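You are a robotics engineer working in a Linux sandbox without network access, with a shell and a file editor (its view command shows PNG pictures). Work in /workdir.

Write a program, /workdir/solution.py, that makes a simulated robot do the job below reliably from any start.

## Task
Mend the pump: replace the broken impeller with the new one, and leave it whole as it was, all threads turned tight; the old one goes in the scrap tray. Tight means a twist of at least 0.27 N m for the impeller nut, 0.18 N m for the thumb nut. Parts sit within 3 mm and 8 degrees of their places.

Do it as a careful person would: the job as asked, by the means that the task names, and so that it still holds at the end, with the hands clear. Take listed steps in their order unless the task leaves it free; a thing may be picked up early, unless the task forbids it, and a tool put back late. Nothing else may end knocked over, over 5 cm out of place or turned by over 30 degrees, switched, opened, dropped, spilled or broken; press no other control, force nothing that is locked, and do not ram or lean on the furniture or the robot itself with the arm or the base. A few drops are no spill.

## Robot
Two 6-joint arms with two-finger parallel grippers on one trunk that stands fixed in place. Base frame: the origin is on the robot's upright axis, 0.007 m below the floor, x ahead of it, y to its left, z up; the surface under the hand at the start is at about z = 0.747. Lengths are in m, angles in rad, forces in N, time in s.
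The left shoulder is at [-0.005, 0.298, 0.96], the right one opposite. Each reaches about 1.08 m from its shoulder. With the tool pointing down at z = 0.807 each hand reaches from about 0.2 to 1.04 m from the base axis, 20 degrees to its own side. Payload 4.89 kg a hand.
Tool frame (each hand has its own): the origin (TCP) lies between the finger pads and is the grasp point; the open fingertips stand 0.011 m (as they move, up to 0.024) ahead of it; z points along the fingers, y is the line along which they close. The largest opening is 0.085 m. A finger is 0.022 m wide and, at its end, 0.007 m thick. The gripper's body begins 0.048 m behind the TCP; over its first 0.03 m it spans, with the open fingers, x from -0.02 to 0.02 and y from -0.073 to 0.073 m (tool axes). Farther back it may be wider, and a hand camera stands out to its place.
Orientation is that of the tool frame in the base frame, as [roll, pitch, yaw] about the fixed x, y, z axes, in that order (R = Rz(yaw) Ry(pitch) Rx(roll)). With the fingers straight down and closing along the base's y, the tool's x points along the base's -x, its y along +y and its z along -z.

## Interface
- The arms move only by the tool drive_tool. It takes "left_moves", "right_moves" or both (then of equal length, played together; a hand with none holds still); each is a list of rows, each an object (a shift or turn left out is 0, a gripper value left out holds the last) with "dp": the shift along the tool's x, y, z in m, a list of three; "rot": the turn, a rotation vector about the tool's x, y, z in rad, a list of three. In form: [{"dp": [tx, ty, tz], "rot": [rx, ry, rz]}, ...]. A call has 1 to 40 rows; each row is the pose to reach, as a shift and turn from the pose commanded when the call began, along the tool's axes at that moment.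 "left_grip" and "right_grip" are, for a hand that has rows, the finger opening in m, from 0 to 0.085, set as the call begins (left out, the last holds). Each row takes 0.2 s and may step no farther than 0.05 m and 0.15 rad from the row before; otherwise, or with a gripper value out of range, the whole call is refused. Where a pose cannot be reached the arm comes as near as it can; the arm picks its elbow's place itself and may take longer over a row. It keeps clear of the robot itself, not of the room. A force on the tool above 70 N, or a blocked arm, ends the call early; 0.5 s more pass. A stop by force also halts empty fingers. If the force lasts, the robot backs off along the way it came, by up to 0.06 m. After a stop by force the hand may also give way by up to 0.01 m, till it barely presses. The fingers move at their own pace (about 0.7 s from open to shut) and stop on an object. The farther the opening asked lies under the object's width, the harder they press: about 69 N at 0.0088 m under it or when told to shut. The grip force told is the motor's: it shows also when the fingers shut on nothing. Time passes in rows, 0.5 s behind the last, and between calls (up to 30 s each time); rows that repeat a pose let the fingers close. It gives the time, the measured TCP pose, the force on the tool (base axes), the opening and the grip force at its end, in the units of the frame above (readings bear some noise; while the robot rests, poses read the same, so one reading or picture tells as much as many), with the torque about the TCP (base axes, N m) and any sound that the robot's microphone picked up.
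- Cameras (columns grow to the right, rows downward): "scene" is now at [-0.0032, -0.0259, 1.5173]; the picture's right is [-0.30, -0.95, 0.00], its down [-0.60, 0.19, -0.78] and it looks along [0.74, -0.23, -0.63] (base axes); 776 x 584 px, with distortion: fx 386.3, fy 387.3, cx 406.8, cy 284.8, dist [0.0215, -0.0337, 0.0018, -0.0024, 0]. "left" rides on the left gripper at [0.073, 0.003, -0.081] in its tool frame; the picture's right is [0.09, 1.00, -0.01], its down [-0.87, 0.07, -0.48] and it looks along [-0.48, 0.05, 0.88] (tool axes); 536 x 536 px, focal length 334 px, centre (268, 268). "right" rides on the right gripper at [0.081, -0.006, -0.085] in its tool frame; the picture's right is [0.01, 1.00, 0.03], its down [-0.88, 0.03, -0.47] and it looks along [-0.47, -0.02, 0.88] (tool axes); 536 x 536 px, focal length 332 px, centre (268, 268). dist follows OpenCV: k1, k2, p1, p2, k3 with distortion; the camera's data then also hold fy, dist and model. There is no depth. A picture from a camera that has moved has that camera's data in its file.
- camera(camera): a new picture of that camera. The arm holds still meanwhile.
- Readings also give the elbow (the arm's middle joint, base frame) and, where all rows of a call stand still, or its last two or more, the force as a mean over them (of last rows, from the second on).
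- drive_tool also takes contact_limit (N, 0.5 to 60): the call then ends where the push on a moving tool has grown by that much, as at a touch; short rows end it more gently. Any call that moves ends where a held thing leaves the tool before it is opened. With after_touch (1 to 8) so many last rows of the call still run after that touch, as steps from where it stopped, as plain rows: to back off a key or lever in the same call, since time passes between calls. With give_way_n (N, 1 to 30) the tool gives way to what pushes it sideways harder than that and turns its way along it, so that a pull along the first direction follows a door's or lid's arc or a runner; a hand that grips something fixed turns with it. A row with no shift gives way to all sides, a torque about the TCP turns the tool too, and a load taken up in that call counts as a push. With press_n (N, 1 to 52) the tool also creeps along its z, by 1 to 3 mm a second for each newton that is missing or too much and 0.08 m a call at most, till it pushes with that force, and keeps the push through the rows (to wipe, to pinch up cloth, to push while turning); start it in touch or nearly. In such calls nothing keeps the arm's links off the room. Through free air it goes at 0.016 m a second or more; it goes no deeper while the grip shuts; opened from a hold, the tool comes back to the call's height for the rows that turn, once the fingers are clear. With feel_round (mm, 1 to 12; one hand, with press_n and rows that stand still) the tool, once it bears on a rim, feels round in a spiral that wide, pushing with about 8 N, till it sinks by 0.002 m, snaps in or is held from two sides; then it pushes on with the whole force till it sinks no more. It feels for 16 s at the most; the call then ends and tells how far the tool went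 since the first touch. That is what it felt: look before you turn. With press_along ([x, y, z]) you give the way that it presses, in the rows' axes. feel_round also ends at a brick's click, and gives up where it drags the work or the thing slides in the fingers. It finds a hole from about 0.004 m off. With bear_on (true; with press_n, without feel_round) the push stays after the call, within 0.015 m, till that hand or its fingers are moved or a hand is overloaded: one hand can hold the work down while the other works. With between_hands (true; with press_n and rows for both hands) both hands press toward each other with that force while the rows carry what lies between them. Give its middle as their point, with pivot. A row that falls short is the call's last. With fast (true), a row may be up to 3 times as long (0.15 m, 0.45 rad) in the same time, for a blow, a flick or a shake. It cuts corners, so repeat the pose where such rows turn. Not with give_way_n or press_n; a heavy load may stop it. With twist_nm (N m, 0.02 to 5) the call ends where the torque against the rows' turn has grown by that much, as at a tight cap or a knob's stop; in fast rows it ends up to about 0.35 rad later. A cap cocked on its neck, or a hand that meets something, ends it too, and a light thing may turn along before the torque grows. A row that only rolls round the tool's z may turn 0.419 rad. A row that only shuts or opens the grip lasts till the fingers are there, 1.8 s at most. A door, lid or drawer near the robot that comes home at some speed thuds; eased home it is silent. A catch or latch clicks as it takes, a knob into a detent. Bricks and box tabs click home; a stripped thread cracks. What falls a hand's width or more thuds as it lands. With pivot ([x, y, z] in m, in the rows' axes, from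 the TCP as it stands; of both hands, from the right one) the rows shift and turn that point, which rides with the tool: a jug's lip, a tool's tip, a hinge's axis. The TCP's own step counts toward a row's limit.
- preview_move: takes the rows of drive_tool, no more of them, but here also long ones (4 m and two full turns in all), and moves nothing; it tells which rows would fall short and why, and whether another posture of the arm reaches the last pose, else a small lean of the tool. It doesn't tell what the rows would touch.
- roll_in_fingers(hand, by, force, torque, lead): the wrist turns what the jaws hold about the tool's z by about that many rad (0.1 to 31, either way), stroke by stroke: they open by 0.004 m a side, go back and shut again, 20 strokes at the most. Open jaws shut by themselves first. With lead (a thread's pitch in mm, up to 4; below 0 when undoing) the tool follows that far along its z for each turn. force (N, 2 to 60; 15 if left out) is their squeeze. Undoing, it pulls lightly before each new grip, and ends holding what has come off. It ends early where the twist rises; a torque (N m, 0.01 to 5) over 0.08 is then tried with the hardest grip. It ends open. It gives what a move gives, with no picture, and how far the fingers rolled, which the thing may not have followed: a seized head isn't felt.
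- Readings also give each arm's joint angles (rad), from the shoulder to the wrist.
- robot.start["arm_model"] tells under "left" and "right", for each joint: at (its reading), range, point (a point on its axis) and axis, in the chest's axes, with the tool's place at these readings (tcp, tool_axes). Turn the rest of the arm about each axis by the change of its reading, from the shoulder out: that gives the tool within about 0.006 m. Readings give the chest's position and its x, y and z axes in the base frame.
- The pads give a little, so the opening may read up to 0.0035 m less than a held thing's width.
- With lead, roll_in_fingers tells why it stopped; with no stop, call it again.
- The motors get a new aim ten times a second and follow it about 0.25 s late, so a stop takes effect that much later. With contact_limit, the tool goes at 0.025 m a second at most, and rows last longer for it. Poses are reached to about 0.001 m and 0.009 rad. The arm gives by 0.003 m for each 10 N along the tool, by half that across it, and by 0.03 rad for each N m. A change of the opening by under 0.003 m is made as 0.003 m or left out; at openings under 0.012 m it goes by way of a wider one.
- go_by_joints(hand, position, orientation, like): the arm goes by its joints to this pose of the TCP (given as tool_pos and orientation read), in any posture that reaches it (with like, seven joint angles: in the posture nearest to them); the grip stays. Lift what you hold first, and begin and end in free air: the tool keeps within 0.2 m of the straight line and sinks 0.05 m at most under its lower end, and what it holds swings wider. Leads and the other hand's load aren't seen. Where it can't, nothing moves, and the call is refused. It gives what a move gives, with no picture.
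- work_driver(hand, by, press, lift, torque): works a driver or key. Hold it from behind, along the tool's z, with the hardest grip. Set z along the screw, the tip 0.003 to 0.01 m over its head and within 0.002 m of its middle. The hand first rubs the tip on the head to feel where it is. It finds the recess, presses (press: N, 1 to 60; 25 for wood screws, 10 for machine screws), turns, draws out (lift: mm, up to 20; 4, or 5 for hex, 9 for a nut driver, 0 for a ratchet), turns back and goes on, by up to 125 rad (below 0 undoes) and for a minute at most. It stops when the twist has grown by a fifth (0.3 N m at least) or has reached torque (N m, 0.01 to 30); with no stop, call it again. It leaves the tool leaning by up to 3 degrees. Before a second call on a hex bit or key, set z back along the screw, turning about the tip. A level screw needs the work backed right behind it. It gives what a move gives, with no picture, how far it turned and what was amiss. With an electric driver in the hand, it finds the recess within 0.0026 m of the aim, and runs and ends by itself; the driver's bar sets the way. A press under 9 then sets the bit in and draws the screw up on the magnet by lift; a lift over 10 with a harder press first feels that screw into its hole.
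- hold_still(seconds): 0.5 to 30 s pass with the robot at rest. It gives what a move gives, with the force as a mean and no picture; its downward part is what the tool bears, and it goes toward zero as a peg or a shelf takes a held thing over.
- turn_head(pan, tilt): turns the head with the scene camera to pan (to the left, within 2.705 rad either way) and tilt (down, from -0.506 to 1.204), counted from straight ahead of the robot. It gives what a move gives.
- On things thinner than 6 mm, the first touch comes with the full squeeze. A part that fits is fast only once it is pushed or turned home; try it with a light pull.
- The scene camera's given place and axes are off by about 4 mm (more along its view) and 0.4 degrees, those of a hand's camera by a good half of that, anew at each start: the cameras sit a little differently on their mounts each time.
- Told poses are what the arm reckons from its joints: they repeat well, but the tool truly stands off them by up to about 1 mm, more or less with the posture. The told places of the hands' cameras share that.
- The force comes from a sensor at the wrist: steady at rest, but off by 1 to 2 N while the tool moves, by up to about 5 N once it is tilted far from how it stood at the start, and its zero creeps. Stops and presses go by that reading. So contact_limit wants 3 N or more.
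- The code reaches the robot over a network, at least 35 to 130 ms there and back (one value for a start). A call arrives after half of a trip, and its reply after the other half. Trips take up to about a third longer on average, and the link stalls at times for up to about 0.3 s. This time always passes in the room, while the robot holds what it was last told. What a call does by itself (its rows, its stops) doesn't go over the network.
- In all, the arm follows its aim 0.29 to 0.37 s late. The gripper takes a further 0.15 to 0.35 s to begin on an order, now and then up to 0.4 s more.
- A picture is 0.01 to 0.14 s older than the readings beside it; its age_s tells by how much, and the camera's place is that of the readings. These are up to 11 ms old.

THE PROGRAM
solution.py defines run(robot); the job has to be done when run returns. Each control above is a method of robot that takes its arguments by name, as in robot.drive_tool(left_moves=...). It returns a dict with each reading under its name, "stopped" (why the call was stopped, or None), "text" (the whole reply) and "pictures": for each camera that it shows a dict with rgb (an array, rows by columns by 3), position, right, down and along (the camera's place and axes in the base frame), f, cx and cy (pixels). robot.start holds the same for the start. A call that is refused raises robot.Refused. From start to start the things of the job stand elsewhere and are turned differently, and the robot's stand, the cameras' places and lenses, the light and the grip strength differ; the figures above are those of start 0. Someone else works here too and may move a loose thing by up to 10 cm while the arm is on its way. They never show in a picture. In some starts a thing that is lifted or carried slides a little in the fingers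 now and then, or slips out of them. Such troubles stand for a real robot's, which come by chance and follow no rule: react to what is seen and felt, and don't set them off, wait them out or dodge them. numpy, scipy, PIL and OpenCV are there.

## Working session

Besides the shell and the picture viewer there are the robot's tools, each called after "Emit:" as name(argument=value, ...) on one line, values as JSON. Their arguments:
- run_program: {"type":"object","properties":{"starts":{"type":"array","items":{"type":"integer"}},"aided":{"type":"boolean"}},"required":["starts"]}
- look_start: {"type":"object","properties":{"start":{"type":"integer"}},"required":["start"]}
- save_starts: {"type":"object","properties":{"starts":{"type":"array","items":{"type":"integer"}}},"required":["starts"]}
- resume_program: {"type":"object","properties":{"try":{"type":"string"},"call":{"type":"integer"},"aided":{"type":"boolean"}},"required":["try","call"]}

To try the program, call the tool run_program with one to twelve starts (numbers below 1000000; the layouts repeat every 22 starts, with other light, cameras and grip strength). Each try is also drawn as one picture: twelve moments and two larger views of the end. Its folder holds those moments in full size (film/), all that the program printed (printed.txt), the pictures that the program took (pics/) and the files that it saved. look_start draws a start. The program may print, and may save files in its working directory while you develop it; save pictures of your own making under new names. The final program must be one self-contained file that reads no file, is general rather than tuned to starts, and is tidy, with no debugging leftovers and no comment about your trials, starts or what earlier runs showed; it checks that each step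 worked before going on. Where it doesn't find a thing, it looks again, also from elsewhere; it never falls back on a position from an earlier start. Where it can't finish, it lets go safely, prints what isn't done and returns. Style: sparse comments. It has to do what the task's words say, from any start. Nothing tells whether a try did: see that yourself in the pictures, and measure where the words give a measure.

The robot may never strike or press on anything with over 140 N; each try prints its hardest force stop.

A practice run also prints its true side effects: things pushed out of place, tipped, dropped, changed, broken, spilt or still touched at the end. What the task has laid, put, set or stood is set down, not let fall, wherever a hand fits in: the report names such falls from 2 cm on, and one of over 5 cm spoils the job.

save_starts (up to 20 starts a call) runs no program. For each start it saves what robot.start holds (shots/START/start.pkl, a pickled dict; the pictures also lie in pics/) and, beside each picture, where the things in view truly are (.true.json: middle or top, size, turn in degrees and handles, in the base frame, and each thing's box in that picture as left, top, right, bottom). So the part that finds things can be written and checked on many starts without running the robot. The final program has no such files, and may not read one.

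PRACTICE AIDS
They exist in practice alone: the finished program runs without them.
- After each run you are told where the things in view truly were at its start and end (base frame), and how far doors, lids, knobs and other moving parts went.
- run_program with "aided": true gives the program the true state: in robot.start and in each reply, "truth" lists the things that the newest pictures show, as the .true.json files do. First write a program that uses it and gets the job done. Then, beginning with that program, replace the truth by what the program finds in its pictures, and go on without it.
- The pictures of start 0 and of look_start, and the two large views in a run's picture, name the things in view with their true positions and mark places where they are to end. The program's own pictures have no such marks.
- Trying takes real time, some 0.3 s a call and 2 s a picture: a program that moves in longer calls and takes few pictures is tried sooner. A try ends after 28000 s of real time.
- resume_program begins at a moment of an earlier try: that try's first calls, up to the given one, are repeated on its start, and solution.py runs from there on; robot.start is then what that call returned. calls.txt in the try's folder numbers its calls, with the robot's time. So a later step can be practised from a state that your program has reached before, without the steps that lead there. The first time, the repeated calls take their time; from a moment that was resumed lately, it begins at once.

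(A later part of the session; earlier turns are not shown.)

View /workdir/tmp/a.png

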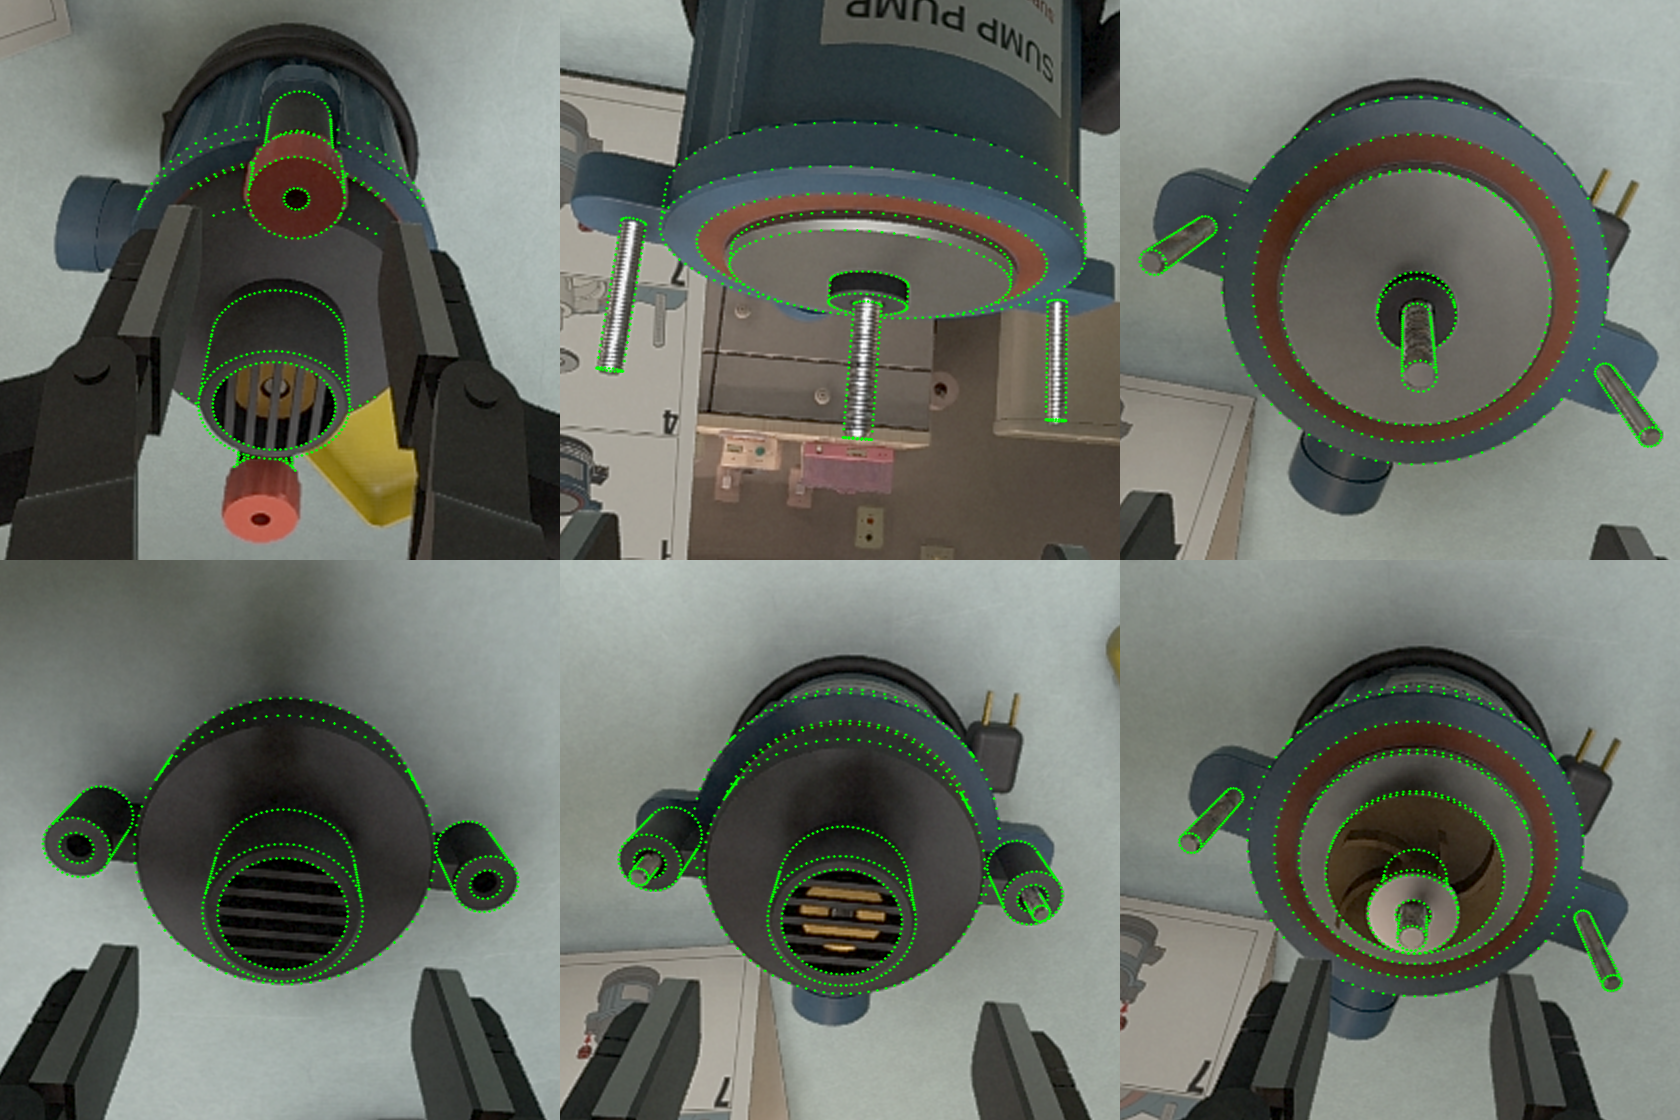

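```bash
cd /workdir && ls && ls runs && cat src/a_head.py src/b_shapes.py src/c_vision.py
```

```text
G.json
base.py
dv.py
e1.py
e2.py
e3.py
e4.py
e5.py
e6.py
e7.py
e8.py
e9.py
geo.pkl
geo.py
mont.py
pics
runs
shots
solution.py
src
start0
tmp
tr.py
003_start1
004_start1
005_start1
006_start1
007_start1
008_start1
009_start1
010_start1
011_start1
013_start0
013_start13
013_start15
013_start17
013_start19
013_start2
013_start21
013_start3
013_start4
013_start9
"""Replace the impeller of a sump pump: strip it, swap the impeller, rebuild it and tighten it."""
from collections import namedtuple

import cv2
import numpy as np
from scipy.optimize import least_squares
from scipy.spatial.transform import Rotation

MM = 0.001
UP = np.array([0.0, 0.0, 1.0])


class Trouble(Exception):
    """A step cannot be finished."""


class Lost(Trouble):
    """The held part has left the fingers."""


def spin(yaw):
    c, s = np.cos(yaw), np.sin(yaw)
    return np.array([[c, -s, 0.0], [s, c, 0.0], [0.0, 0.0, 1.0]])


def turned(rotvec):
    return Rotation.from_rotvec(rotvec).as_matrix()


def wrap(angle, period=2 * np.pi):
    return (angle + period / 2) % period - period / 2


def norm(v):
    return np.linalg.norm(v, axis=-1)


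def unit(v):
    return v / np.maximum(norm(v), 1e-12)[..., None]


def at(xy, z):
    return np.array([xy[0], xy[1], z], float)


def heading(v):
    return float(np.arctan2(v[1], v[0]))


def grid(reach, step):
    line = np.arange(-round(reach / step), round(reach / step) + 1) * step
    x, y = np.meshgrid(line, line)
    return np.stack([x, y, 0 * x], -1)


class Pose(namedtuple('Pose', 'pos rot scale', defaults=(np.eye(3), 1.0))):
    def world(self, points):
        return self.pos + self.scale * np.asarray(points) @ self.rot.T

    def local(self, points):
        return (points - self.pos) @ self.rot / self.scale

    def moved(self, by):
        return Pose(self.pos + by[:3], turned(by[3:]) @ self.rot, self.scale)

    @property
    def yaw(self):
        return heading(self.rot[:, 0])


FREEDOMS = np.diag([MM, MM, MM, 0.02, 0.02, 0.02])


class Shape:
    """Upright cylinders (y, radius, foot, top) and further circular edges (y, radius, height), in mm."""

    def __init__(self, cylinders, circles=()):
        self.cylinders = np.array(cylinders, float).reshape(-1, 4) * MM
        self.circles = np.array(circles, float).reshape(-1, 3) * MM
        self.top = self.cylinders[:, 3].max()
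        self.radius = (np.abs(self.cylinders[:, 0]) + self.cylinders[:, 1]).max()

    def plus(self, other, seat):
        _, y, z = seat
        return Shape(np.r_[self.cylinders, other.cylinders + [y, 0, z, z]] / MM,
                     np.r_[self.circles, other.circles + [y, 0, z]] / MM)

    def outline(self, eye):
        points, tangents = [], []
        for y, r, z in np.r_[self.circles, self.cylinders[:, [0, 1, 2]], self.cylinders[:, [0, 1, 3]]]:
            radial = ring(int(np.clip(r / MM * 4, 20, 90)))
            points.append([0, y, z] + r * radial)
            tangents.append(np.cross(UP, radial))
        for y, r, foot, top in self.cylinders:
            away = np.array([eye[0], eye[1] - y, 0.0])
            heights = np.arange(foot + 1.5 * MM, top - MM, 1.5 * MM)[:, None]
            if norm(away) > 1.2 * r:
                for side in (-1, 1):
                    points.append([0, y, 0] + r * spin(side * np.arccos(r / norm(away))) @ unit(away) + heights * UP)
                    tangents.append(0 * heights + UP)
        return np.vstack(points), np.vstack(tangents)

    def hides(self, points, eye):
        ray = eye - points + 1e-12
        a = (ray[..., :2] ** 2).sum(-1)
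        hidden = np.zeros(points.shape[:-1], bool)
        for y, r, foot, top in self.cylinders:
            off = points[..., :2] - [0, y]
            b = (off * ray[..., :2]).sum(-1) / a
            root = np.sqrt(np.maximum(b * b - ((off ** 2).sum(-1) - (r - 0.05 * MM) ** 2) / a, 0))
            low, high = (foot - points[..., 2]) / ray[..., 2], (top - points[..., 2]) / ray[..., 2]
            enter = np.maximum(np.maximum(-b - root, np.minimum(low, high)), 0)
            hidden |= np.minimum(np.minimum(root - b, np.maximum(low, high)), 1) > enter + 1e-4
        return hidden


def ring(count):
    angles = np.arange(count) * 2 * np.pi / count
    return np.stack([np.cos(angles), np.sin(angles), 0 * angles], -1)


class View:
    """A picture with its camera; a hand's picture also knows where the fingers are."""

    def __init__(self, picture, fix=np.zeros(6), tool=None, gap=0.085):
        self.rgb = cv2.GaussianBlur(picture['rgb'].astype(np.float32), (0, 0), 0.7)
        self.told = camera_pose(picture)
        self.focal = np.array([picture['f'], picture.get('fy', picture['f'])])
        self.centre = np.array([picture['cx'], picture['cy']]) - 0.5
        self.dist = np.array(picture.get('dist', np.zeros(5)), float)
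        self.tool, self.gap = tool, gap
        self.blockers = []
        self.correct(fix)
        light = cv2.GaussianBlur(self.rgb.mean(2), (0, 0), 2)[..., None] + 20
        self.slope = [cv2.Sobel(self.rgb, cv2.CV_32F, *d) / (8 * light) for d in ((1, 0), (0, 1))]
        self.log = np.log(self.rgb + 6)
        self.log -= self.table_tone()

    def correct(self, fix):
        self.pos = self.told.pos + self.told.rot @ fix[:3]
        self.rot = self.told.rot @ turned(fix[3:])

    def table_tone(self):
        h, w = self.rgb.shape[:2]
        part = np.s_[:int(0.6 * h)] if self.tool else np.s_[int(0.45 * h):int(0.65 * h), w // 3:2 * w // 3]
        rough = cv2.blur(norm(self.slope[0]) + norm(self.slope[1]), (9, 9))[part]
        tones = self.log[part][rough <= np.median(rough)]
        return np.median(tones[tones.sum(1) >= np.percentile(tones.sum(1), 30)], axis=0)

    def project(self, points):
        q = (points - self.pos) @ self.rot
        xy = q[..., :2] / np.maximum(q[..., 2:], 1e-3)
        if self.dist.any():
            k1, k2, p1, p2, k3 = self.dist
            x, y = xy[..., 0], xy[..., 1]
            r2 = np.minimum(x * x + y * y, 2.0)
            k = 1 + r2 * (k1 + r2 * (k2 + r2 * k3))
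            xy = np.stack([x * k + 2 * p1 * x * y + p2 * (r2 + 2 * x * x),
                           y * k + 2 * p2 * x * y + p1 * (r2 + 2 * y * y)], -1)
        return xy * self.focal + self.centre

    def on_plane(self, pixels, z):
        xy = (np.reshape(pixels, (-1, 1, 2)) - self.centre) / self.focal
        xy = cv2.undistortPoints(xy, np.eye(3), self.dist)[:, 0]
        rays = np.c_[xy, np.ones(len(xy))] @ self.rot.T
        return self.pos + rays * (z - self.pos[2]) / np.minimum(rays[:, 2:], -1e-3)

    def sample(self, image, pixels):
        flat = pixels.reshape(-1, 2).astype(np.float32)
        rows = np.resize(flat, (len(flat) // 1024 + 1, 1024, 2))
        values = cv2.remap(image, rows, None, cv2.INTER_LINEAR, borderMode=cv2.BORDER_CONSTANT)
        return values.reshape(len(rows) * 1024, -1)[:len(flat)].reshape(pixels.shape[:-1] + image.shape[2:])

    def shows(self, points, bodies=()):
        pixels = self.project(points)
        seen = ((pixels > 4) & (pixels < np.array(self.rgb.shape[1::-1]) - 5)).all(-1)
        for shape, pose in list(bodies) + self.blockers:
            seen &= ~shape.hides(pose.local(points), pose.local(self.pos))
        if self.tool:
            eye, local = self.tool.local(self.pos), self.tool.local(points)
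            for low, high in finger_boxes(self.gap):
                a, b = (low - local) / (eye - local + 1e-12), (high - local) / (eye - local + 1e-12)
                seen &= np.maximum(np.minimum(a, b).max(-1), 0) > np.minimum(np.maximum(a, b).min(-1), 1)
        return seen

    def edges(self, shape, pose):
        """The visible edge points of a shape, in its own frame, with their normals in the picture."""
        points, tangents = shape.outline(pose.local(self.pos))
        seen = self.shows(pose.world(points), [(shape, pose)])
        points, tangents = points[seen], tangents[seen]
        along = self.project(pose.world(points + 1e-4 * tangents)) - self.project(pose.world(points))
        return points, unit(along[:, ::-1] * [1, -1])

    def edge_score(self, pixels, normals):
        gx, gy = (self.sample(g, pixels) for g in self.slope)
        across = norm(gx * normals[..., :1] + gy * normals[..., 1:])
        along = norm(gx * normals[..., 1:] - gy * normals[..., :1])
        return np.maximum(across - along, 0) / (across + 0.06)

    def nearest_edges(self, pixels, normals, reach):
        """How far along each normal the picture's edge lies, and how clear it is."""
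        steps = np.arange(-reach - 1, reach + 1.01, 0.5)
        line = pixels[:, None] + steps[:, None] * normals[:, None]
        side = (normals[:, ::-1] * [1, -1])[:, None]
        colours = sum(self.sample(self.rgb, line + k * side) for k in (-1, 0, 1)) / 3
        slope = norm(colours[:, 2:] - colours[:, :-2]) / (colours.mean((1, 2))[:, None] + 20)
        before, mid, after = slope[:, :-2], slope[:, 1:-1], slope[:, 2:]
        steps = steps[2:-2]
        merit = ((mid >= before) & (mid > after)) * mid / (mid + 0.1)
        best = np.arange(len(mid)), (merit * np.exp(-(steps / reach) ** 2)).argmax(1)
        offset = steps[best[1]] + 0.25 * ((after - before) / np.maximum(2 * mid - before - after, 1e-6))[best]
        return np.clip(offset, -reach, reach), np.clip((merit[best] - 0.17) / 0.25, 0, 1)

    def tint(self, points):
        """Brightness, redness and yellowness at these places, against the table's colour."""
        return tint_of(self.sample(self.log, self.project(points)))


def camera_pose(picture):
    u, _, vt = np.linalg.svd(np.array([picture['right'], picture['down'], picture['along']], float).T)
    return Pose(np.array(picture['position'], float), u @ vt)


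def tint_of(log):
    return np.stack([log.mean(-1), log[..., 0] - log[..., 1], log[..., 1] - log[..., 2]], -1)


def tip_length(gap):
    return float(np.interp(gap, [0, 0.01, 0.02, 0.026, 0.04, 0.06, 0.085],
                           [0.024, 0.0244, 0.0243, 0.0239, 0.0226, 0.0191, 0.0113]))


def finger_boxes(gap):
    tip, half = tip_length(gap), gap / 2
    boxes = [([-0.04, -0.075, -0.07], [0.025, 0.075, -0.044])]
    for wide, inner, outer, end in ((0.0125, -0.001, 0.009, 0.001), (0.0125, 0.0, 0.016, -0.008),
                                    (0.021, -0.002, 0.04, -0.034)):
        boxes.append(([-wide, half + inner, -0.05], [wide, half + outer, tip + end]))
        boxes.append(([-wide, -half - outer, -0.05], [wide, -half - inner, tip + end]))
    return np.array(boxes)


def match(view, shape, pose, reach):
    points, normals = view.edges(shape, pose)
    if len(points) < 12:
        return np.zeros((0, 3)), np.zeros((0, 2)), np.zeros((0, 2)), np.zeros(0)
    pixels = view.project(pose.world(points))
    offset, weight = view.nearest_edges(pixels, normals, reach)
    return points, normals, pixels + offset[:, None] * normals, weight


def misfit(view, pose, matched):
    points, normals, found, _ = matched
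    return ((view.project(pose.world(points)) - found) * normals).sum(1)


def quality(view, shape, pose):
    """The share of a shape's visible outline that the picture bears out."""
    matched = match(view, shape, pose, 3)
    return float((matched[3] * (np.abs(misfit(view, pose, matched)) < 1.2)).sum() / max(len(matched[3]), 25))


def refine(view, shape, pose, free, reaches=(4, 3, 2.5, 2)):
    """Fit a pose to the picture's edges; each row of free is a shift and turn that may change."""
    for reach in reaches:
        matched = match(view, shape, pose, reach)
        if matched[3].sum() < 8:
            break
        pose = pose.moved(least_squares(
            lambda x: np.r_[matched[3] * misfit(view, pose.moved(x @ free), matched), 0.1 * x],
            np.zeros(len(free)), loss='cauchy', f_scale=0.2 * reach, max_nfev=12).x @ free)
    return pose


def search(view, shape, pose, reach, yaws=(0.0,)):
    """The level shift and turn of a pose that puts most of the outline on edges."""
    shifts = grid(reach, norm(pose.pos + UP * shape.top - view.pos) / view.focal[0] * 1.5).reshape(-1, 3)
    best = (-1.0, pose)
    for yaw in yaws:
        trial = pose.moved([0, 0, 0, 0, 0, yaw])
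        points, normals = view.edges(shape, trial)
        if len(points) >= 12:
            some = np.s_[::1 + len(points) // 250]
            score = view.edge_score(view.project(trial.world(points[some]) + shifts[:, None]), normals[some]).mean(1)
            if score.max() > best[0]:
                best = (score.max(), trial.moved([*shifts[score.argmax()], 0, 0, 0]))
    return best[1]


def track(view, shape, pose, reach=5 * MM, yaws=None):
    """Find an upright shape near a pose; with yaws, its turn too."""
    pose = search(view, shape, pose, reach, (0.0,) if yaws is None else yaws)
    pose = refine(view, shape, pose, FREEDOMS[[0, 1] if yaws is None else [0, 1, 5]])
    return pose, quality(view, shape, pose)
```

```bash
cd /workdir && cat base.py dv.py geo.py tr.py mont.py; cat G.json; nproc; free -g
```

```text
import numpy as np, cv2, pickle, time
from scipy.spatial.transform import Rotation as Rot
T0 = time.time()
def log(*a):
    with open('log.txt', 'a') as f: print(*a, file=f)
def down(yaw=0.0, pitch=0.0):
    return Rot.from_euler('z', yaw).as_matrix() @ Rot.from_euler('y', -pitch).as_matrix() @ np.diag([-1.0, 1.0, -1.0])
def tip(g): return float(np.interp(g, [0, .01, .02, .026, .04, .06, .085], [.024, .0244, .0243, .0239, .0226, .0191, .0113]))
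class Arm:
    def __init__(s, robot, side, state):
        s.robot, s.side, s.state = robot, side, state
        s.cp, s.cR = s.p, down(s.yaw)
    def rd(s, k): return s.state['last'][f'{s.side}_{k}']
    @property
    def p(s): return np.array(s.rd('tool_pos'))
    @property
    def R(s): return Rot.from_euler('xyz', s.rd('orientation')).as_matrix()
    @property
    def yaw(s): return float(np.arctan2(-s.R[1,0], -s.R[0,0]))
    @property
    def q6(s): return s.rd('joint angles')[-1]
    def note(s, r, tag=''):
        s.state['last'] = r
        log(f"[{tag}] {time.time()-T0:.0f} t={r['time']} {s.side[0]} p={s.rd('tool_pos')} e={np.round((s.p-s.cp)*1e4).astype(int)} z={np.round(s.R[:2,2]*1000).astype(int)} yaw={s.yaw:.3f} q6={s.q6} F={s.rd('ft_force')} T={s.rd('ft_torque')} gap={s.rd('finger_gap')} gf={s.rd('grasp_force')}".replace(', ', ','))
        for l in r['text'].split('\n'):
            if not l.startswith(('left','right','time','chest','head')): log('      >', l[:200].split('; the commanded')[0])
        return r
    def drive(s, rows, grip=None, tag='', **kw):
        a = {f'{s.side}_moves': rows}
        if grip is not None: a[f'{s.side}_grip'] = float(grip)
        r = s.robot.drive_tool(**a, **kw)
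        s.state['last'] = r
        d = s.cR @ np.array(rows[-1].get('dp', [0,0,0.])); rv = np.array(rows[-1].get('rot', [0,0,0.]))
        if 'feel_round' in kw or 'give_way_n' in kw:
            s.cp = s.p
            if rv.any(): s.cR = down(s.yaw)
        elif r['stopped'] or 'press_n' in kw:
            u = d/np.linalg.norm(d) if d.any() else np.array([0,0,1.])
            s.cp = s.cp + u*(u @ (s.p - s.cp))
            if rv.any(): s.cR = down(s.yaw)
        else:
            s.cp = s.cp + d; s.cR = s.cR @ Rot.from_rotvec(rv).as_matrix()
        return s.note(r, tag)
    def goto(s, p, R=None, grip=None, step=0.04, tag='goto', **kw):
        R = s.cR if R is None else R
        dp = s.cR.T @ (np.array(p) - s.cp); rv = Rot.from_matrix(s.cR.T @ R).as_rotvec()
        n = int(max(1, np.ceil(np.linalg.norm(dp)/step), np.ceil(np.linalg.norm(rv)/0.14)))
        n = min(n, 40)
        return s.drive([{'dp': list(dp*i/n), 'rot': list(rv*i/n)} for i in range(1, n+1)], grip, tag, **kw)
    def turn(s, a, dz=0.0, step=0.41, tag='turn', **kw):
        n = int(np.ceil(abs(a)/step))
        return s.drive([{'dp': [0,0,dz*i/n], 'rot': [0,0,a*i/n]} for i in range(1, n+1)], tag=tag, **kw)
    def dz(s, d, step=0.01, tag='dz', **kw):
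        n = min(40, int(np.ceil(abs(d)/step)))
        return s.drive([{'dp': [0,0,d*i/n]} for i in range(1, n+1)], tag=tag, **kw)
    def grip(s, g): return s.drive([{}], g, 'grip')
    def hold(s, t=0.5): return s.note(s.robot.hold_still(seconds=t), 'hold')
    def look(s, name=None):
        r = s.robot.camera(camera=s.side)
        if name:
            cv2.imwrite(f'v_{name}.png', r['pictures'][s.side]['rgb'][..., ::-1])
            pickle.dump(dict(pic=r['pictures'][s.side], p=s.p, R=s.R, truth=r.get('truth')), open(f'v_{name}.pkl', 'wb'))
        return r
def truth(r, name):
    return [t for t in r['truth'] if name in t['name']]
def show(r, *names):
    for t in r['truth']:
        if 'leaflet' in t['name']: continue
        if not names or any(n in t['name'] for n in names): log('    T', t['name'], t.get('centre'), t.get('size'), t.get('yaw'), t.get('tilt'), t.get('foot_top_z'))
def begin(robot):
    st = {'last': robot.hold_still(seconds=0.5)}
    return Arm(robot, 'left', st), Arm(robot, 'right', st)
def undo(A, n, name, w, pitch=0.001, first=4, depth=0.009):
    top = n['foot_top_z'][1]; xy = n['centre'][:2]
    A.goto([*xy, top+0.06], grip=w+0.01)
    A.turn(2.9 - A.q6)
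    A.goto([*xy, top+0.03])
    A.goto([*xy, top+0.024-depth], step=0.003)
    for i in range(14):
        A.grip(w-0.006)
        A.turn(-5.8, -pitch*5.8/6.283)
        if i >= first:
            A.dz(-0.002)
            show(A.look(), *name)
            if A.rd('ft_force')[2] > -1.5: break
            A.dz(0.002)
        A.grip(w+0.008)
        A.turn(5.8)
    A.dz(-0.03, step=0.005)
    show(A.look(), *name)
def setdown(A, xy, z, g):
    A.goto([*xy, A.cp[2]])
    A.goto([*xy, z+0.008])
    A.dz(0.02, step=0.002, contact_limit=3)
    A.grip(g)
    A.dz(-0.04, step=0.02)
def view(A, target, dist, R, name):
    pic = A.look()['pictures'][A.side]
    cp = A.R.T @ (pic['position'] - A.p); ca = A.R.T @ pic['along']
    A.goto(np.array(target) - R @ (cp + ca*dist), R)
    return A.look(name)
import pickle, glob, json, os, sys
for f in sorted(glob.glob('/workdir/src/[a-d]*.py')): exec(compile(open(f).read(), f, 'exec'))
def load(path, gap=0.085, fix=np.zeros(6)):
    d = pickle.load(open(path, 'rb'))
    v = View(d['pic'], fix, Pose(d['p'], d['R']) if 'p' in d else None, d.get('gap', gap)); v.truth = d.get('truth'); v.raw = d['pic']['rgb']
    return v
def loadpng(path, gap=0.085, fix=np.zeros(6), start=1):
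    pic = json.load(open(path[:-4]+'.json')); pic['rgb'] = cv2.imread(path)[..., ::-1].copy()
    side = path[:-4].split('_')[-1]
    S = pickle.load(open(f'/workdir/shots/{start}/start.pkl', 'rb'))
    c0 = camera_pose(S['pictures'][side]); R0 = Rotation.from_euler('xyz', S[side+'_orientation']).as_matrix()
    c = camera_pose(pic)
    v = View(pic, fix, Pose(c.world(c0.local(np.array(S[side+'_tool_pos']))), c.rot @ c0.rot.T @ R0), gap); v.raw = pic['rgb']
    return v
def draw(v, items, sc=2, half=None, gain=1.5, text=''):
    im = np.clip(255*(v.raw[..., ::-1]/255.)**(1/gain), 0, 255).astype(np.uint8)
    im = cv2.resize(im, None, fx=sc, fy=sc, interpolation=cv2.INTER_CUBIC)
    allp = []
    for shape, pose in items:
        p, n = v.edges(shape, pose)
        px = (v.project(pose.world(p))+0.5)*sc-0.5; allp.append(px)
        for u in px: cv2.circle(im, tuple(np.round(u*16).astype(int)), 12, (0,255,0), -1, cv2.LINE_AA, 4)
    if half:
        a = np.vstack(allp); c = ((a.min(0)+a.max(0))/2).astype(int) if len(a) else np.array(im.shape[1::-1])//2
        im = cv2.copyMakeBorder(im, half, half, half, half, 0)[c[1]:c[1]+2*half, c[0]:c[0]+2*half].copy()
    cv2.putText(im, text, (3, 14), 0, 0.45, (0,255,255), 1)
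    return im
def sheet(ims, cols, out='/workdir/tmp/a.png'):
    ims = list(ims)
    while len(ims) % cols: ims.append(ims[0]*0)
    cv2.imwrite(out, np.vstack([np.hstack(ims[i:i+cols]) for i in range(0, len(ims), cols)]))
from dv import *
G = dict(stud=62.2, fl_r=54, fl_z0=104, fl_z=111.5, ear_r=12.5, gk_r=46.5, gk_z=112, pl_r=38, pl_z=116, seal_r=11, seal_z=122, sh_r=4.1, sh_z=158.5, st_r=3.1, st_z=148,
  cv_r=46, cv_h=27, nk_r=20.7, nk_z0=33, cv_top=53.4, nk_in=17, bo_r=10, bo_h=26.5, bo_in=4.5,
  th_r=12.8, th_z0=6, th_h=18, th_c=9.5, th_in=3.1, br_r=12.4, br_h=12, br_in=4.2, wa_r=12.7, wa_h=3.1, wa_in=4.9,
  im_r=26.7, im_d=2, hub_r=9.9, hub_h=22, hub_in=4.7)
if os.path.exists('G.json'): G.update(json.load(open('G.json')))
def shapes(G):
    g = type('g', (), G); S = {}
    S['body'] = Shape([(0,g.fl_r,g.fl_z0,g.fl_z),(0,g.pl_r,g.gk_z,g.pl_z),(0,g.seal_r,g.pl_z,g.seal_z),(0,g.sh_r,g.seal_z,g.sh_z)]+[c for y in (-g.stud,g.stud) for c in ((y,g.st_r,111.3,g.st_z),)], [(0,g.gk_r,g.gk_z)])
    S['cover'] = Shape([(0,g.cv_r,0,g.cv_h),(0,g.nk_r,g.nk_z0,g.cv_top)]+[(y,g.bo_r,0,g.bo_h) for y in (-g.stud,g.stud)], [(0,g.nk_in,g.cv_top)]+[(y,g.bo_in,g.bo_h) for y in (-g.stud,g.stud)])
    S['thumb'] = Shape([(0,g.th_r,g.th_z0,g.th_h),(0,g.th_c,0,g.th_z0)],[(0,g.th_in,g.th_h)])
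    S['brass'] = Shape([(0,g.br_r,0,g.br_h)],[(0,g.br_in,g.br_h)])
    S['washer'] = Shape([(0,g.wa_r,0,g.wa_h)],[(0,g.wa_in,g.wa_h)])
    S['imp'] = Shape([(0,g.hub_r,g.im_d,g.hub_h),(0,g.im_r,0,g.im_d)],[(0,g.hub_in,g.hub_h)])
    S['P1'] = S['body'].plus(S['imp'], np.array([0,0,g.seal_z])*MM)
    S['P2'] = S['P1'].plus(S['washer'], np.array([0,0,g.seal_z+g.hub_h])*MM)
    S['P3'] = S['P2'].plus(S['brass'], np.array([0,0,g.seal_z+g.hub_h+g.wa_h])*MM)
    S['P4'] = S['body'].plus(S['cover'], np.array([0,0,g.gk_z])*MM)
    S['P5'] = S['P4'].plus(S['thumb'], np.array([0,g.stud,g.gk_z+g.bo_h+0.67])*MM)
    S['P6'] = S['P5'].plus(S['thumb'], np.array([0,-g.stud,g.gk_z+g.bo_h])*MM)
    return S
pump = Pose(np.array([0.8204,-0.0771,0.734]), spin(np.radians(-15.3)))
r7, r8, r3 = 'runs/007_start1/v_', 'runs/008_start1/v_', 'runs/003_start1/pics/'
obs = [(loadpng(r3+n+'_right.png'), 'P6', 0) for n in ('026','028','032','035')] + [(loadpng('runs/004_start1/pics/050_right.png', .04), 'P6', 0)]
obs += [(load(r7+n+'.pkl', g), s, k) for n, s, g, k in [('cover','P4',.06,0),('in0','P3',.085,0),('in1','P3',.085,0),('in2','P3',.085,0),('cover_table','cover',.06,1),('nut_table','thumb',.036,2),('cover_table','thumb',.06,6)]]
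obs += [(load(r8+n+'.pkl', g), s, k) for n, s, g, k in [('washer','P2',.036,0),('old','P1',.03,0),('in0','body',.085,0),('in2','body',.085,0),('brass_table','brass',.036,3),('washer_table','washer',.036,4)]]
obs += [(loadpng(r3+n+'_right.png'), 'imp', 5) for n in ('015','017','020')]
poses = [pump, Pose(np.array([.62,-.0902,.734]), pump.rot)] + [Pose(at(p, .734)) for p in [(.621,-.3),(.541,-.3),(.541,-.2195),(.751,-.353),(.62,-.22)]]
fix = np.zeros(6)
if os.path.exists('geo.pkl'): fix, P = pickle.load(open('geo.pkl','rb')); poses = [Pose(*p) for p in P]
def fit(keys, reaches):
    global fix, poses
    for reach in reaches:
        S = shapes(G)
        for v,_,_ in obs: v.correct(fix)
        M = [match(v, S[s], poses[k], reach) for v, s, k in obs]
        J = []
        for (v, s, k), m in zip(obs, M):
            eye = poses[k].local(v.pos); base = S[s].outline(eye)[0]
            d = []
            for key in keys:
                for eps in (0.003, -0.003):
                    o = shapes({**G, key: G[key]+eps})[s].outline(eye)[0]
                    if len(o) == len(base): break
                idx = norm(m[0][:,None]-base).argmin(1) if key == keys[0] else idx
                d.append(((o-base)/eps)[idx] if len(o) == len(base) else 0*m[0])
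            J.append(np.array(d).reshape(len(keys), len(m[0]), 3))
        def unpack(x):
            return fix+x[:6]*[MM,MM,MM,.002,.002,.002], [p.moved(x[6+3*i:9+3*i] @ FREEDOMS[[0,1,5]]) for i,p in enumerate(poses)], x[6+3*len(poses):]
        def res(x):
            f, P, dg = unpack(x); out = [f/[MM,MM,MM,.002,.002,.002], 0.3*x]
            for (v,s,k), m, j in zip(obs, M, J):
                v.correct(f); out.append(m[3]*misfit(v, P[k], (m[0]+np.tensordot(dg, j, 1),)+m[1:]))
            return np.concatenate(out)
        r = least_squares(res, np.zeros(6+3*len(poses)+len(keys)), loss='cauchy', f_scale=.2*reach, max_nfev=10)
        fix, poses, dg = unpack(r.x)
        for key, d in zip(keys, dg): G[key] += d
    S = shapes(G)
    for v,_,_ in obs: v.correct(fix)
    print(np.round(fix*1000,2), poses[0].pos, np.degrees(poses[0].yaw), [round(quality(v,S[s],poses[k]),2) for v,s,k in obs])
def save():
    json.dump(G, open('G.json','w')); pickle.dump((fix, [tuple(p) for p in poses]), open('geo.pkl','wb'))
def pics(ids, half=300, sc=2):
    S = shapes(G); sheet([draw(obs[i][0], [(S[obs[i][1]], poses[obs[i][2]])], sc, half) for i in ids], 3)
if __name__ == '__main__':
    fit([], (8,6,4,3,3)); save(); pics([0,3,15,14,9,5])
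import json, glob, os, numpy as np
def things(s):
    out={}
    for f in sorted(glob.glob(f'shots/{s}/pics/*.true.json')):
        for t in json.load(open(f))['things']:
            out[(t['name'],str(t.get('centre',t.get('top'))))]=t
    return list(out.values())
def get(s,n): return [t for t in things(s) if t['name']==n]
S=sorted(int(d) for d in os.listdir('shots'))
import sys, cv2, numpy as np
out=sys.argv[1]; cols=int(sys.argv[2]); sc=float(sys.argv[3])
ims=[]
for f in sys.argv[4:]:
    crop=None
    if ':' in f: f,c=f.split(':'); crop=list(map(int,c.split(',')))
    im=cv2.imread(f)
    if crop: im=im[crop[1]:crop[3],crop[0]:crop[2]]
    im=cv2.resize(im,None,fx=sc,fy=sc,interpolation=cv2.INTER_CUBIC if sc>1 else cv2.INTER_AREA)
    cv2.putText(im,f.split('/')[-1][:-4],(4,16),0,0.5,(0,255,0),1)
    ims.append(im)
h=max(i.shape[0] for i in ims); w=max(i.shape[1] for i in ims)
ims=[cv2.copyMakeBorder(i,0,h-i.shape[0],0,w-i.shape[1],0) for i in ims]
while len(ims)%cols: ims.append(ims[0]*0)
cv2.imwrite(out,np.vstack([np.hstack(ims[i:i+cols]) for i in range(0,len(ims),cols)]))
{"stud": 62.71713256347703, "fl_r": 56.505584770632126, "fl_z0": 101.85775735895452, "fl_z": 111.00723449799715, "ear_r": 12.5, "gk_r": 47.35444535186469, "gk_z": 112, "pl_r": 38.38369926826999, "pl_z": 116.21866274482122, "seal_r": 10.927285880581808, "seal_z": 122.33921693596568, "sh_r": 3.8105924037897596, "sh_z": 159.04117244121724, "st_r": 2.8440761663510856, "st_z": 148.2625465029109, "cv_r": 46.33397277175879, "cv_h": 23.558968357825453, "nk_r": 20.98275575849663, "nk_z0": 31.188037599692887, "cv_top": 53.4, "nk_in": 17.056764314720333, "bo_r": 9.881167304205325, "bo_h": 26.28584223648875, "bo_in": 5.061616152383955, "th_r": 12.218605970762159, "th_z0": 5.474148727384924, "th_h": 18, "th_c":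 8.141796056699832, "th_in": 3.180940019221379, "br_r": 12.251963070326916, "br_h": 12, "br_in": 4.232624729898439, "wa_r": 12.677051109075947, "wa_h": 3.1, "wa_in": 4.922137705341953, "im_r": 28.25998337124457, "im_d": 2.3254872902986587, "hub_r": 9.889096207269956, "hub_h": 22, "hub_in": 4.392169505940711}2
               total        used        free      shared  buff/cache   available
Mem:               3           0           3           0           0           3
Swap:              0           0           0
```

View /workdir/start0/pics/000_scene.png

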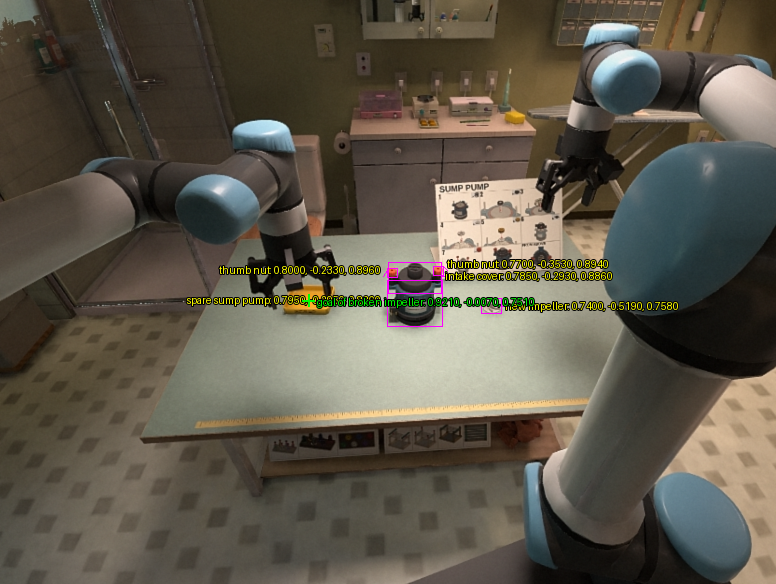

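```bash
cd /workdir && ls shots/1 shots/1/pics runs/013_start0 runs/008_start1 runs/009_start1 | head -120; cat shots/1/pics/*scene*.true.json | head -c 2500; echo; cat solution.py | tail -60
```

```text
runs/008_start1:
calls.txt
film
film.png
log.txt
pics
printed.txt
solution.py
v_brass_in_hand.pkl
v_brass_in_hand.png
v_brass_table.pkl
v_brass_table.png
v_in0.pkl
v_in0.png
v_in2.pkl
v_in2.png
v_old.pkl
v_old.png
v_old_in_hand.pkl
v_old_in_hand.png
v_old_table.pkl
v_old_table.png
v_washer.pkl
v_washer.png
v_washer_in_hand.pkl
v_washer_in_hand.png
v_washer_table.pkl
v_washer_table.png

runs/009_start1:
calls.txt
film
film.png
log.txt
pics
printed.txt
solution.py
v_new_on.pkl
v_new_on.png
v_nut_on.pkl
v_nut_on.png
v_washer_on.pkl
v_washer_on.png

runs/013_start0:
calls.txt
film
film.png
log.txt
pics
printed.txt
solution.py
v_cal0.pkl
v_cal0.png
v_cal1.pkl
v_cal1.png
v_cal2.pkl
v_cal2.png
v_cal3.pkl
v_cal3.png
v_far.pkl
v_far.png
v_imp_down.pkl
v_imp_down.png
v_imp_far.pkl
v_imp_far.png
v_imp_hand0.pkl
v_imp_hand0.png
v_imp_hand1.pkl
v_imp_hand1.png
v_imp_hand2.pkl
v_imp_hand2.png
v_imp_near.pkl
v_imp_near.png
v_scene.pkl
v_tray.pkl
v_tray.png

shots/1:
pics
start.pkl

shots/1/pics:
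000_left.json
000_left.png
000_left.true.json
000_right.json
000_right.png
000_right.true.json
000_scene.json
000_scene.png
000_scene.true.json
{"time_s": 0.0, "things": [{"name": "spare sump pump", "centre": [0.83, -0.08, 0.813], "size": [0.153, 0.142, 0.159], "yaw": -105.0, "tilt": 0, "foot_top_z": [0.734, 0.893], "box": [382, 265, 439, 315]}, {"name": "new impeller", "centre": [0.751, -0.353, 0.745], "size": [0.056, 0.053, 0.022], "yaw": 6.0, "tilt": 0, "foot_top_z": [0.734, 0.756], "box": [499, 307, 520, 324]}, {"name": "intake cover", "centre": [0.82, -0.077, 0.873], "size": [0.144, 0.092, 0.053], "yaw": -105.0, "tilt": 0, "foot_top_z": [0.846, 0.9], "box": [385, 251, 438, 282]}, {"name": "impeller nut", "centre": [0.82, -0.077, 0.887], "size": [0.025, 0.025, 0.012], "yaw": -105.0, "tilt": 0, "foot_top_z": [0.881, 0.893]}, {"name": "thumb nut", "centre": [0.837, -0.017, 0.882], "size": [0.026, 0.026, 0.018], "yaw": 135.0, "tilt": 0, "foot_top_z": [0.873, 0.891], "box": [384, 252, 394, 262]}, {"name": "thumb nut", "centre": [0.804, -0.137, 0.882], "size": [0.026, 0.026, 0.018], "yaw": -105.0, "tilt": 0, "foot_top_z": [0.873, 0.891], "box": [429, 259, 440, 269]}, {"name": "scrap", "top": [0.795, 0.139, 0.738], "size": [0.133, 0.099], "yaw": -68.0}, {"name": "scrap tray", "centre": [0.795, 0.139, 0.748], "size": [0.14, 0.105, 0.028], "yaw": -68.0, "tilt": 0, "foot_top_z": [0.734, 0.762], "box": [306, 285, 363, 326]}, {"name": "sump pump leaflet", "centre": [0.99, -0.362, 0.864], "size": [0.41, 0.188, 0.259], "yaw": -96.0, "tilt": 0, "foot_top_z": [0.734, 0.993], "box": [430, 179, 576, 285]}]}
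            A.dz(0.002)
        A.grip(w+0.008)
        A.turn(5.8)
    A.dz(-0.03, step=0.005)
    show(A.look(), *name)
def setdown(A, xy, z, g):
    A.goto([*xy, A.cp[2]])
    A.goto([*xy, z+0.008])
    A.dz(0.02, step=0.002, contact_limit=3)
    A.grip(g)
    A.dz(-0.04, step=0.02)
def view(A, target, dist, R, name):
    pic = A.look()['pictures'][A.side]
    cp = A.R.T @ (pic['position'] - A.p); ca = A.R.T @ pic['along']
    A.goto(np.array(target) - R @ (cp + ca*dist), R)
    return A.look(name)
def run(robot):
    L, Rr = begin(robot)
    S = robot.start
    cov = truth(S, 'intake cover')[0]; c = np.array(cov['centre'][:2]); yaw = np.radians(cov['yaw']+90)
    ni = truth(S, 'new impeller')[0]; zt = ni['foot_top_z'][0]
    nuts = truth(S, 'thumb'); top = nuts[0]['foot_top_z'][1]
    B = {'left': np.array([.06,.42]), 'right': np.array([.06,-.42])}
    far = {k: max(np.linalg.norm(np.array(n['centre'][:2])-b) for n in nuts) for k, b in B.items()}
    A, H = (Rr, L) if far['right'] < max(0.85, far['left']) else (L, Rr)
    def park(h): h.goto([0.45, 0.5 if h is L else -0.62, 1.05], down())
    park(H)
    u = (c-B[A.side]); u /= np.linalg.norm(u)
    A.goto([*(c-0.07*u), zt+0.235], down(yaw))
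    A.look('far')
    A.goto([*c, top+0.06])
    q0 = A.q6
    qs = [q0+k*np.pi/2 for k in range(-4,5) if abs(q0+k*np.pi/2) < 3.0]
    for i, q in enumerate(qs):
        A.turn(q-A.q6); A.look(f'cal{i}')
    A.turn(q0-A.q6)
    A.goto([*(c-0.2*u), top+0.06])
    if A is L: park(L)
    xy = ni['centre'][:2]
    Rr.goto([xy[0]-0.05, xy[1], zt+0.22], down())
    Rr.goto([xy[0]-0.05, xy[1], zt+0.16], down())
    xy = truth(Rr.look('imp_far'), 'new')[0]['centre'][:2]
    Rr.goto([*xy, zt+0.07], grip=0.034)
    xy = truth(Rr.look('imp_near'), 'new')[0]['centre'][:2]
    Rr.goto([*xy, zt+0.07])
    Rr.goto([*xy, zt+0.037], step=0.01)
    Rr.grip(0.012)
    Rr.look('imp_hand0')
    Rr.dz(-0.17, step=0.02)
    Rr.look('imp_hand1')
    Rr.goto([c[0]-0.2, c[1]-0.1, zt+0.21], step=0.02)
    Rr.look('imp_hand2')
    setdown(Rr, [c[0]-0.2, c[1]-0.1], zt+0.037, 0.034)
    Rr.look('imp_down')
    Rr.dz(-0.15, step=0.04); park(Rr)
    t = np.array(truth(S, 'scrap')[0]['top'][:2])
    L.goto([t[0]-0.14, t[1]+0.02, zt+0.24], down())
    L.look('tray')
    r = robot.camera(camera='scene')
    pickle.dump(dict(pic=r['pictures']['scene'], truth=r['truth']), open('v_scene.pkl','wb'))
```

```bash
cd /workdir && python3 mont.py tmp/a.png 4 0.75 runs/013_start0/v_{far,cal0,cal1,imp_far,imp_near,imp_hand0,imp_hand2,tray}.png runs/008_start1/v_{brass_in_hand,washer_in_hand,old,in0}.png
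```

```text
(no output)
```

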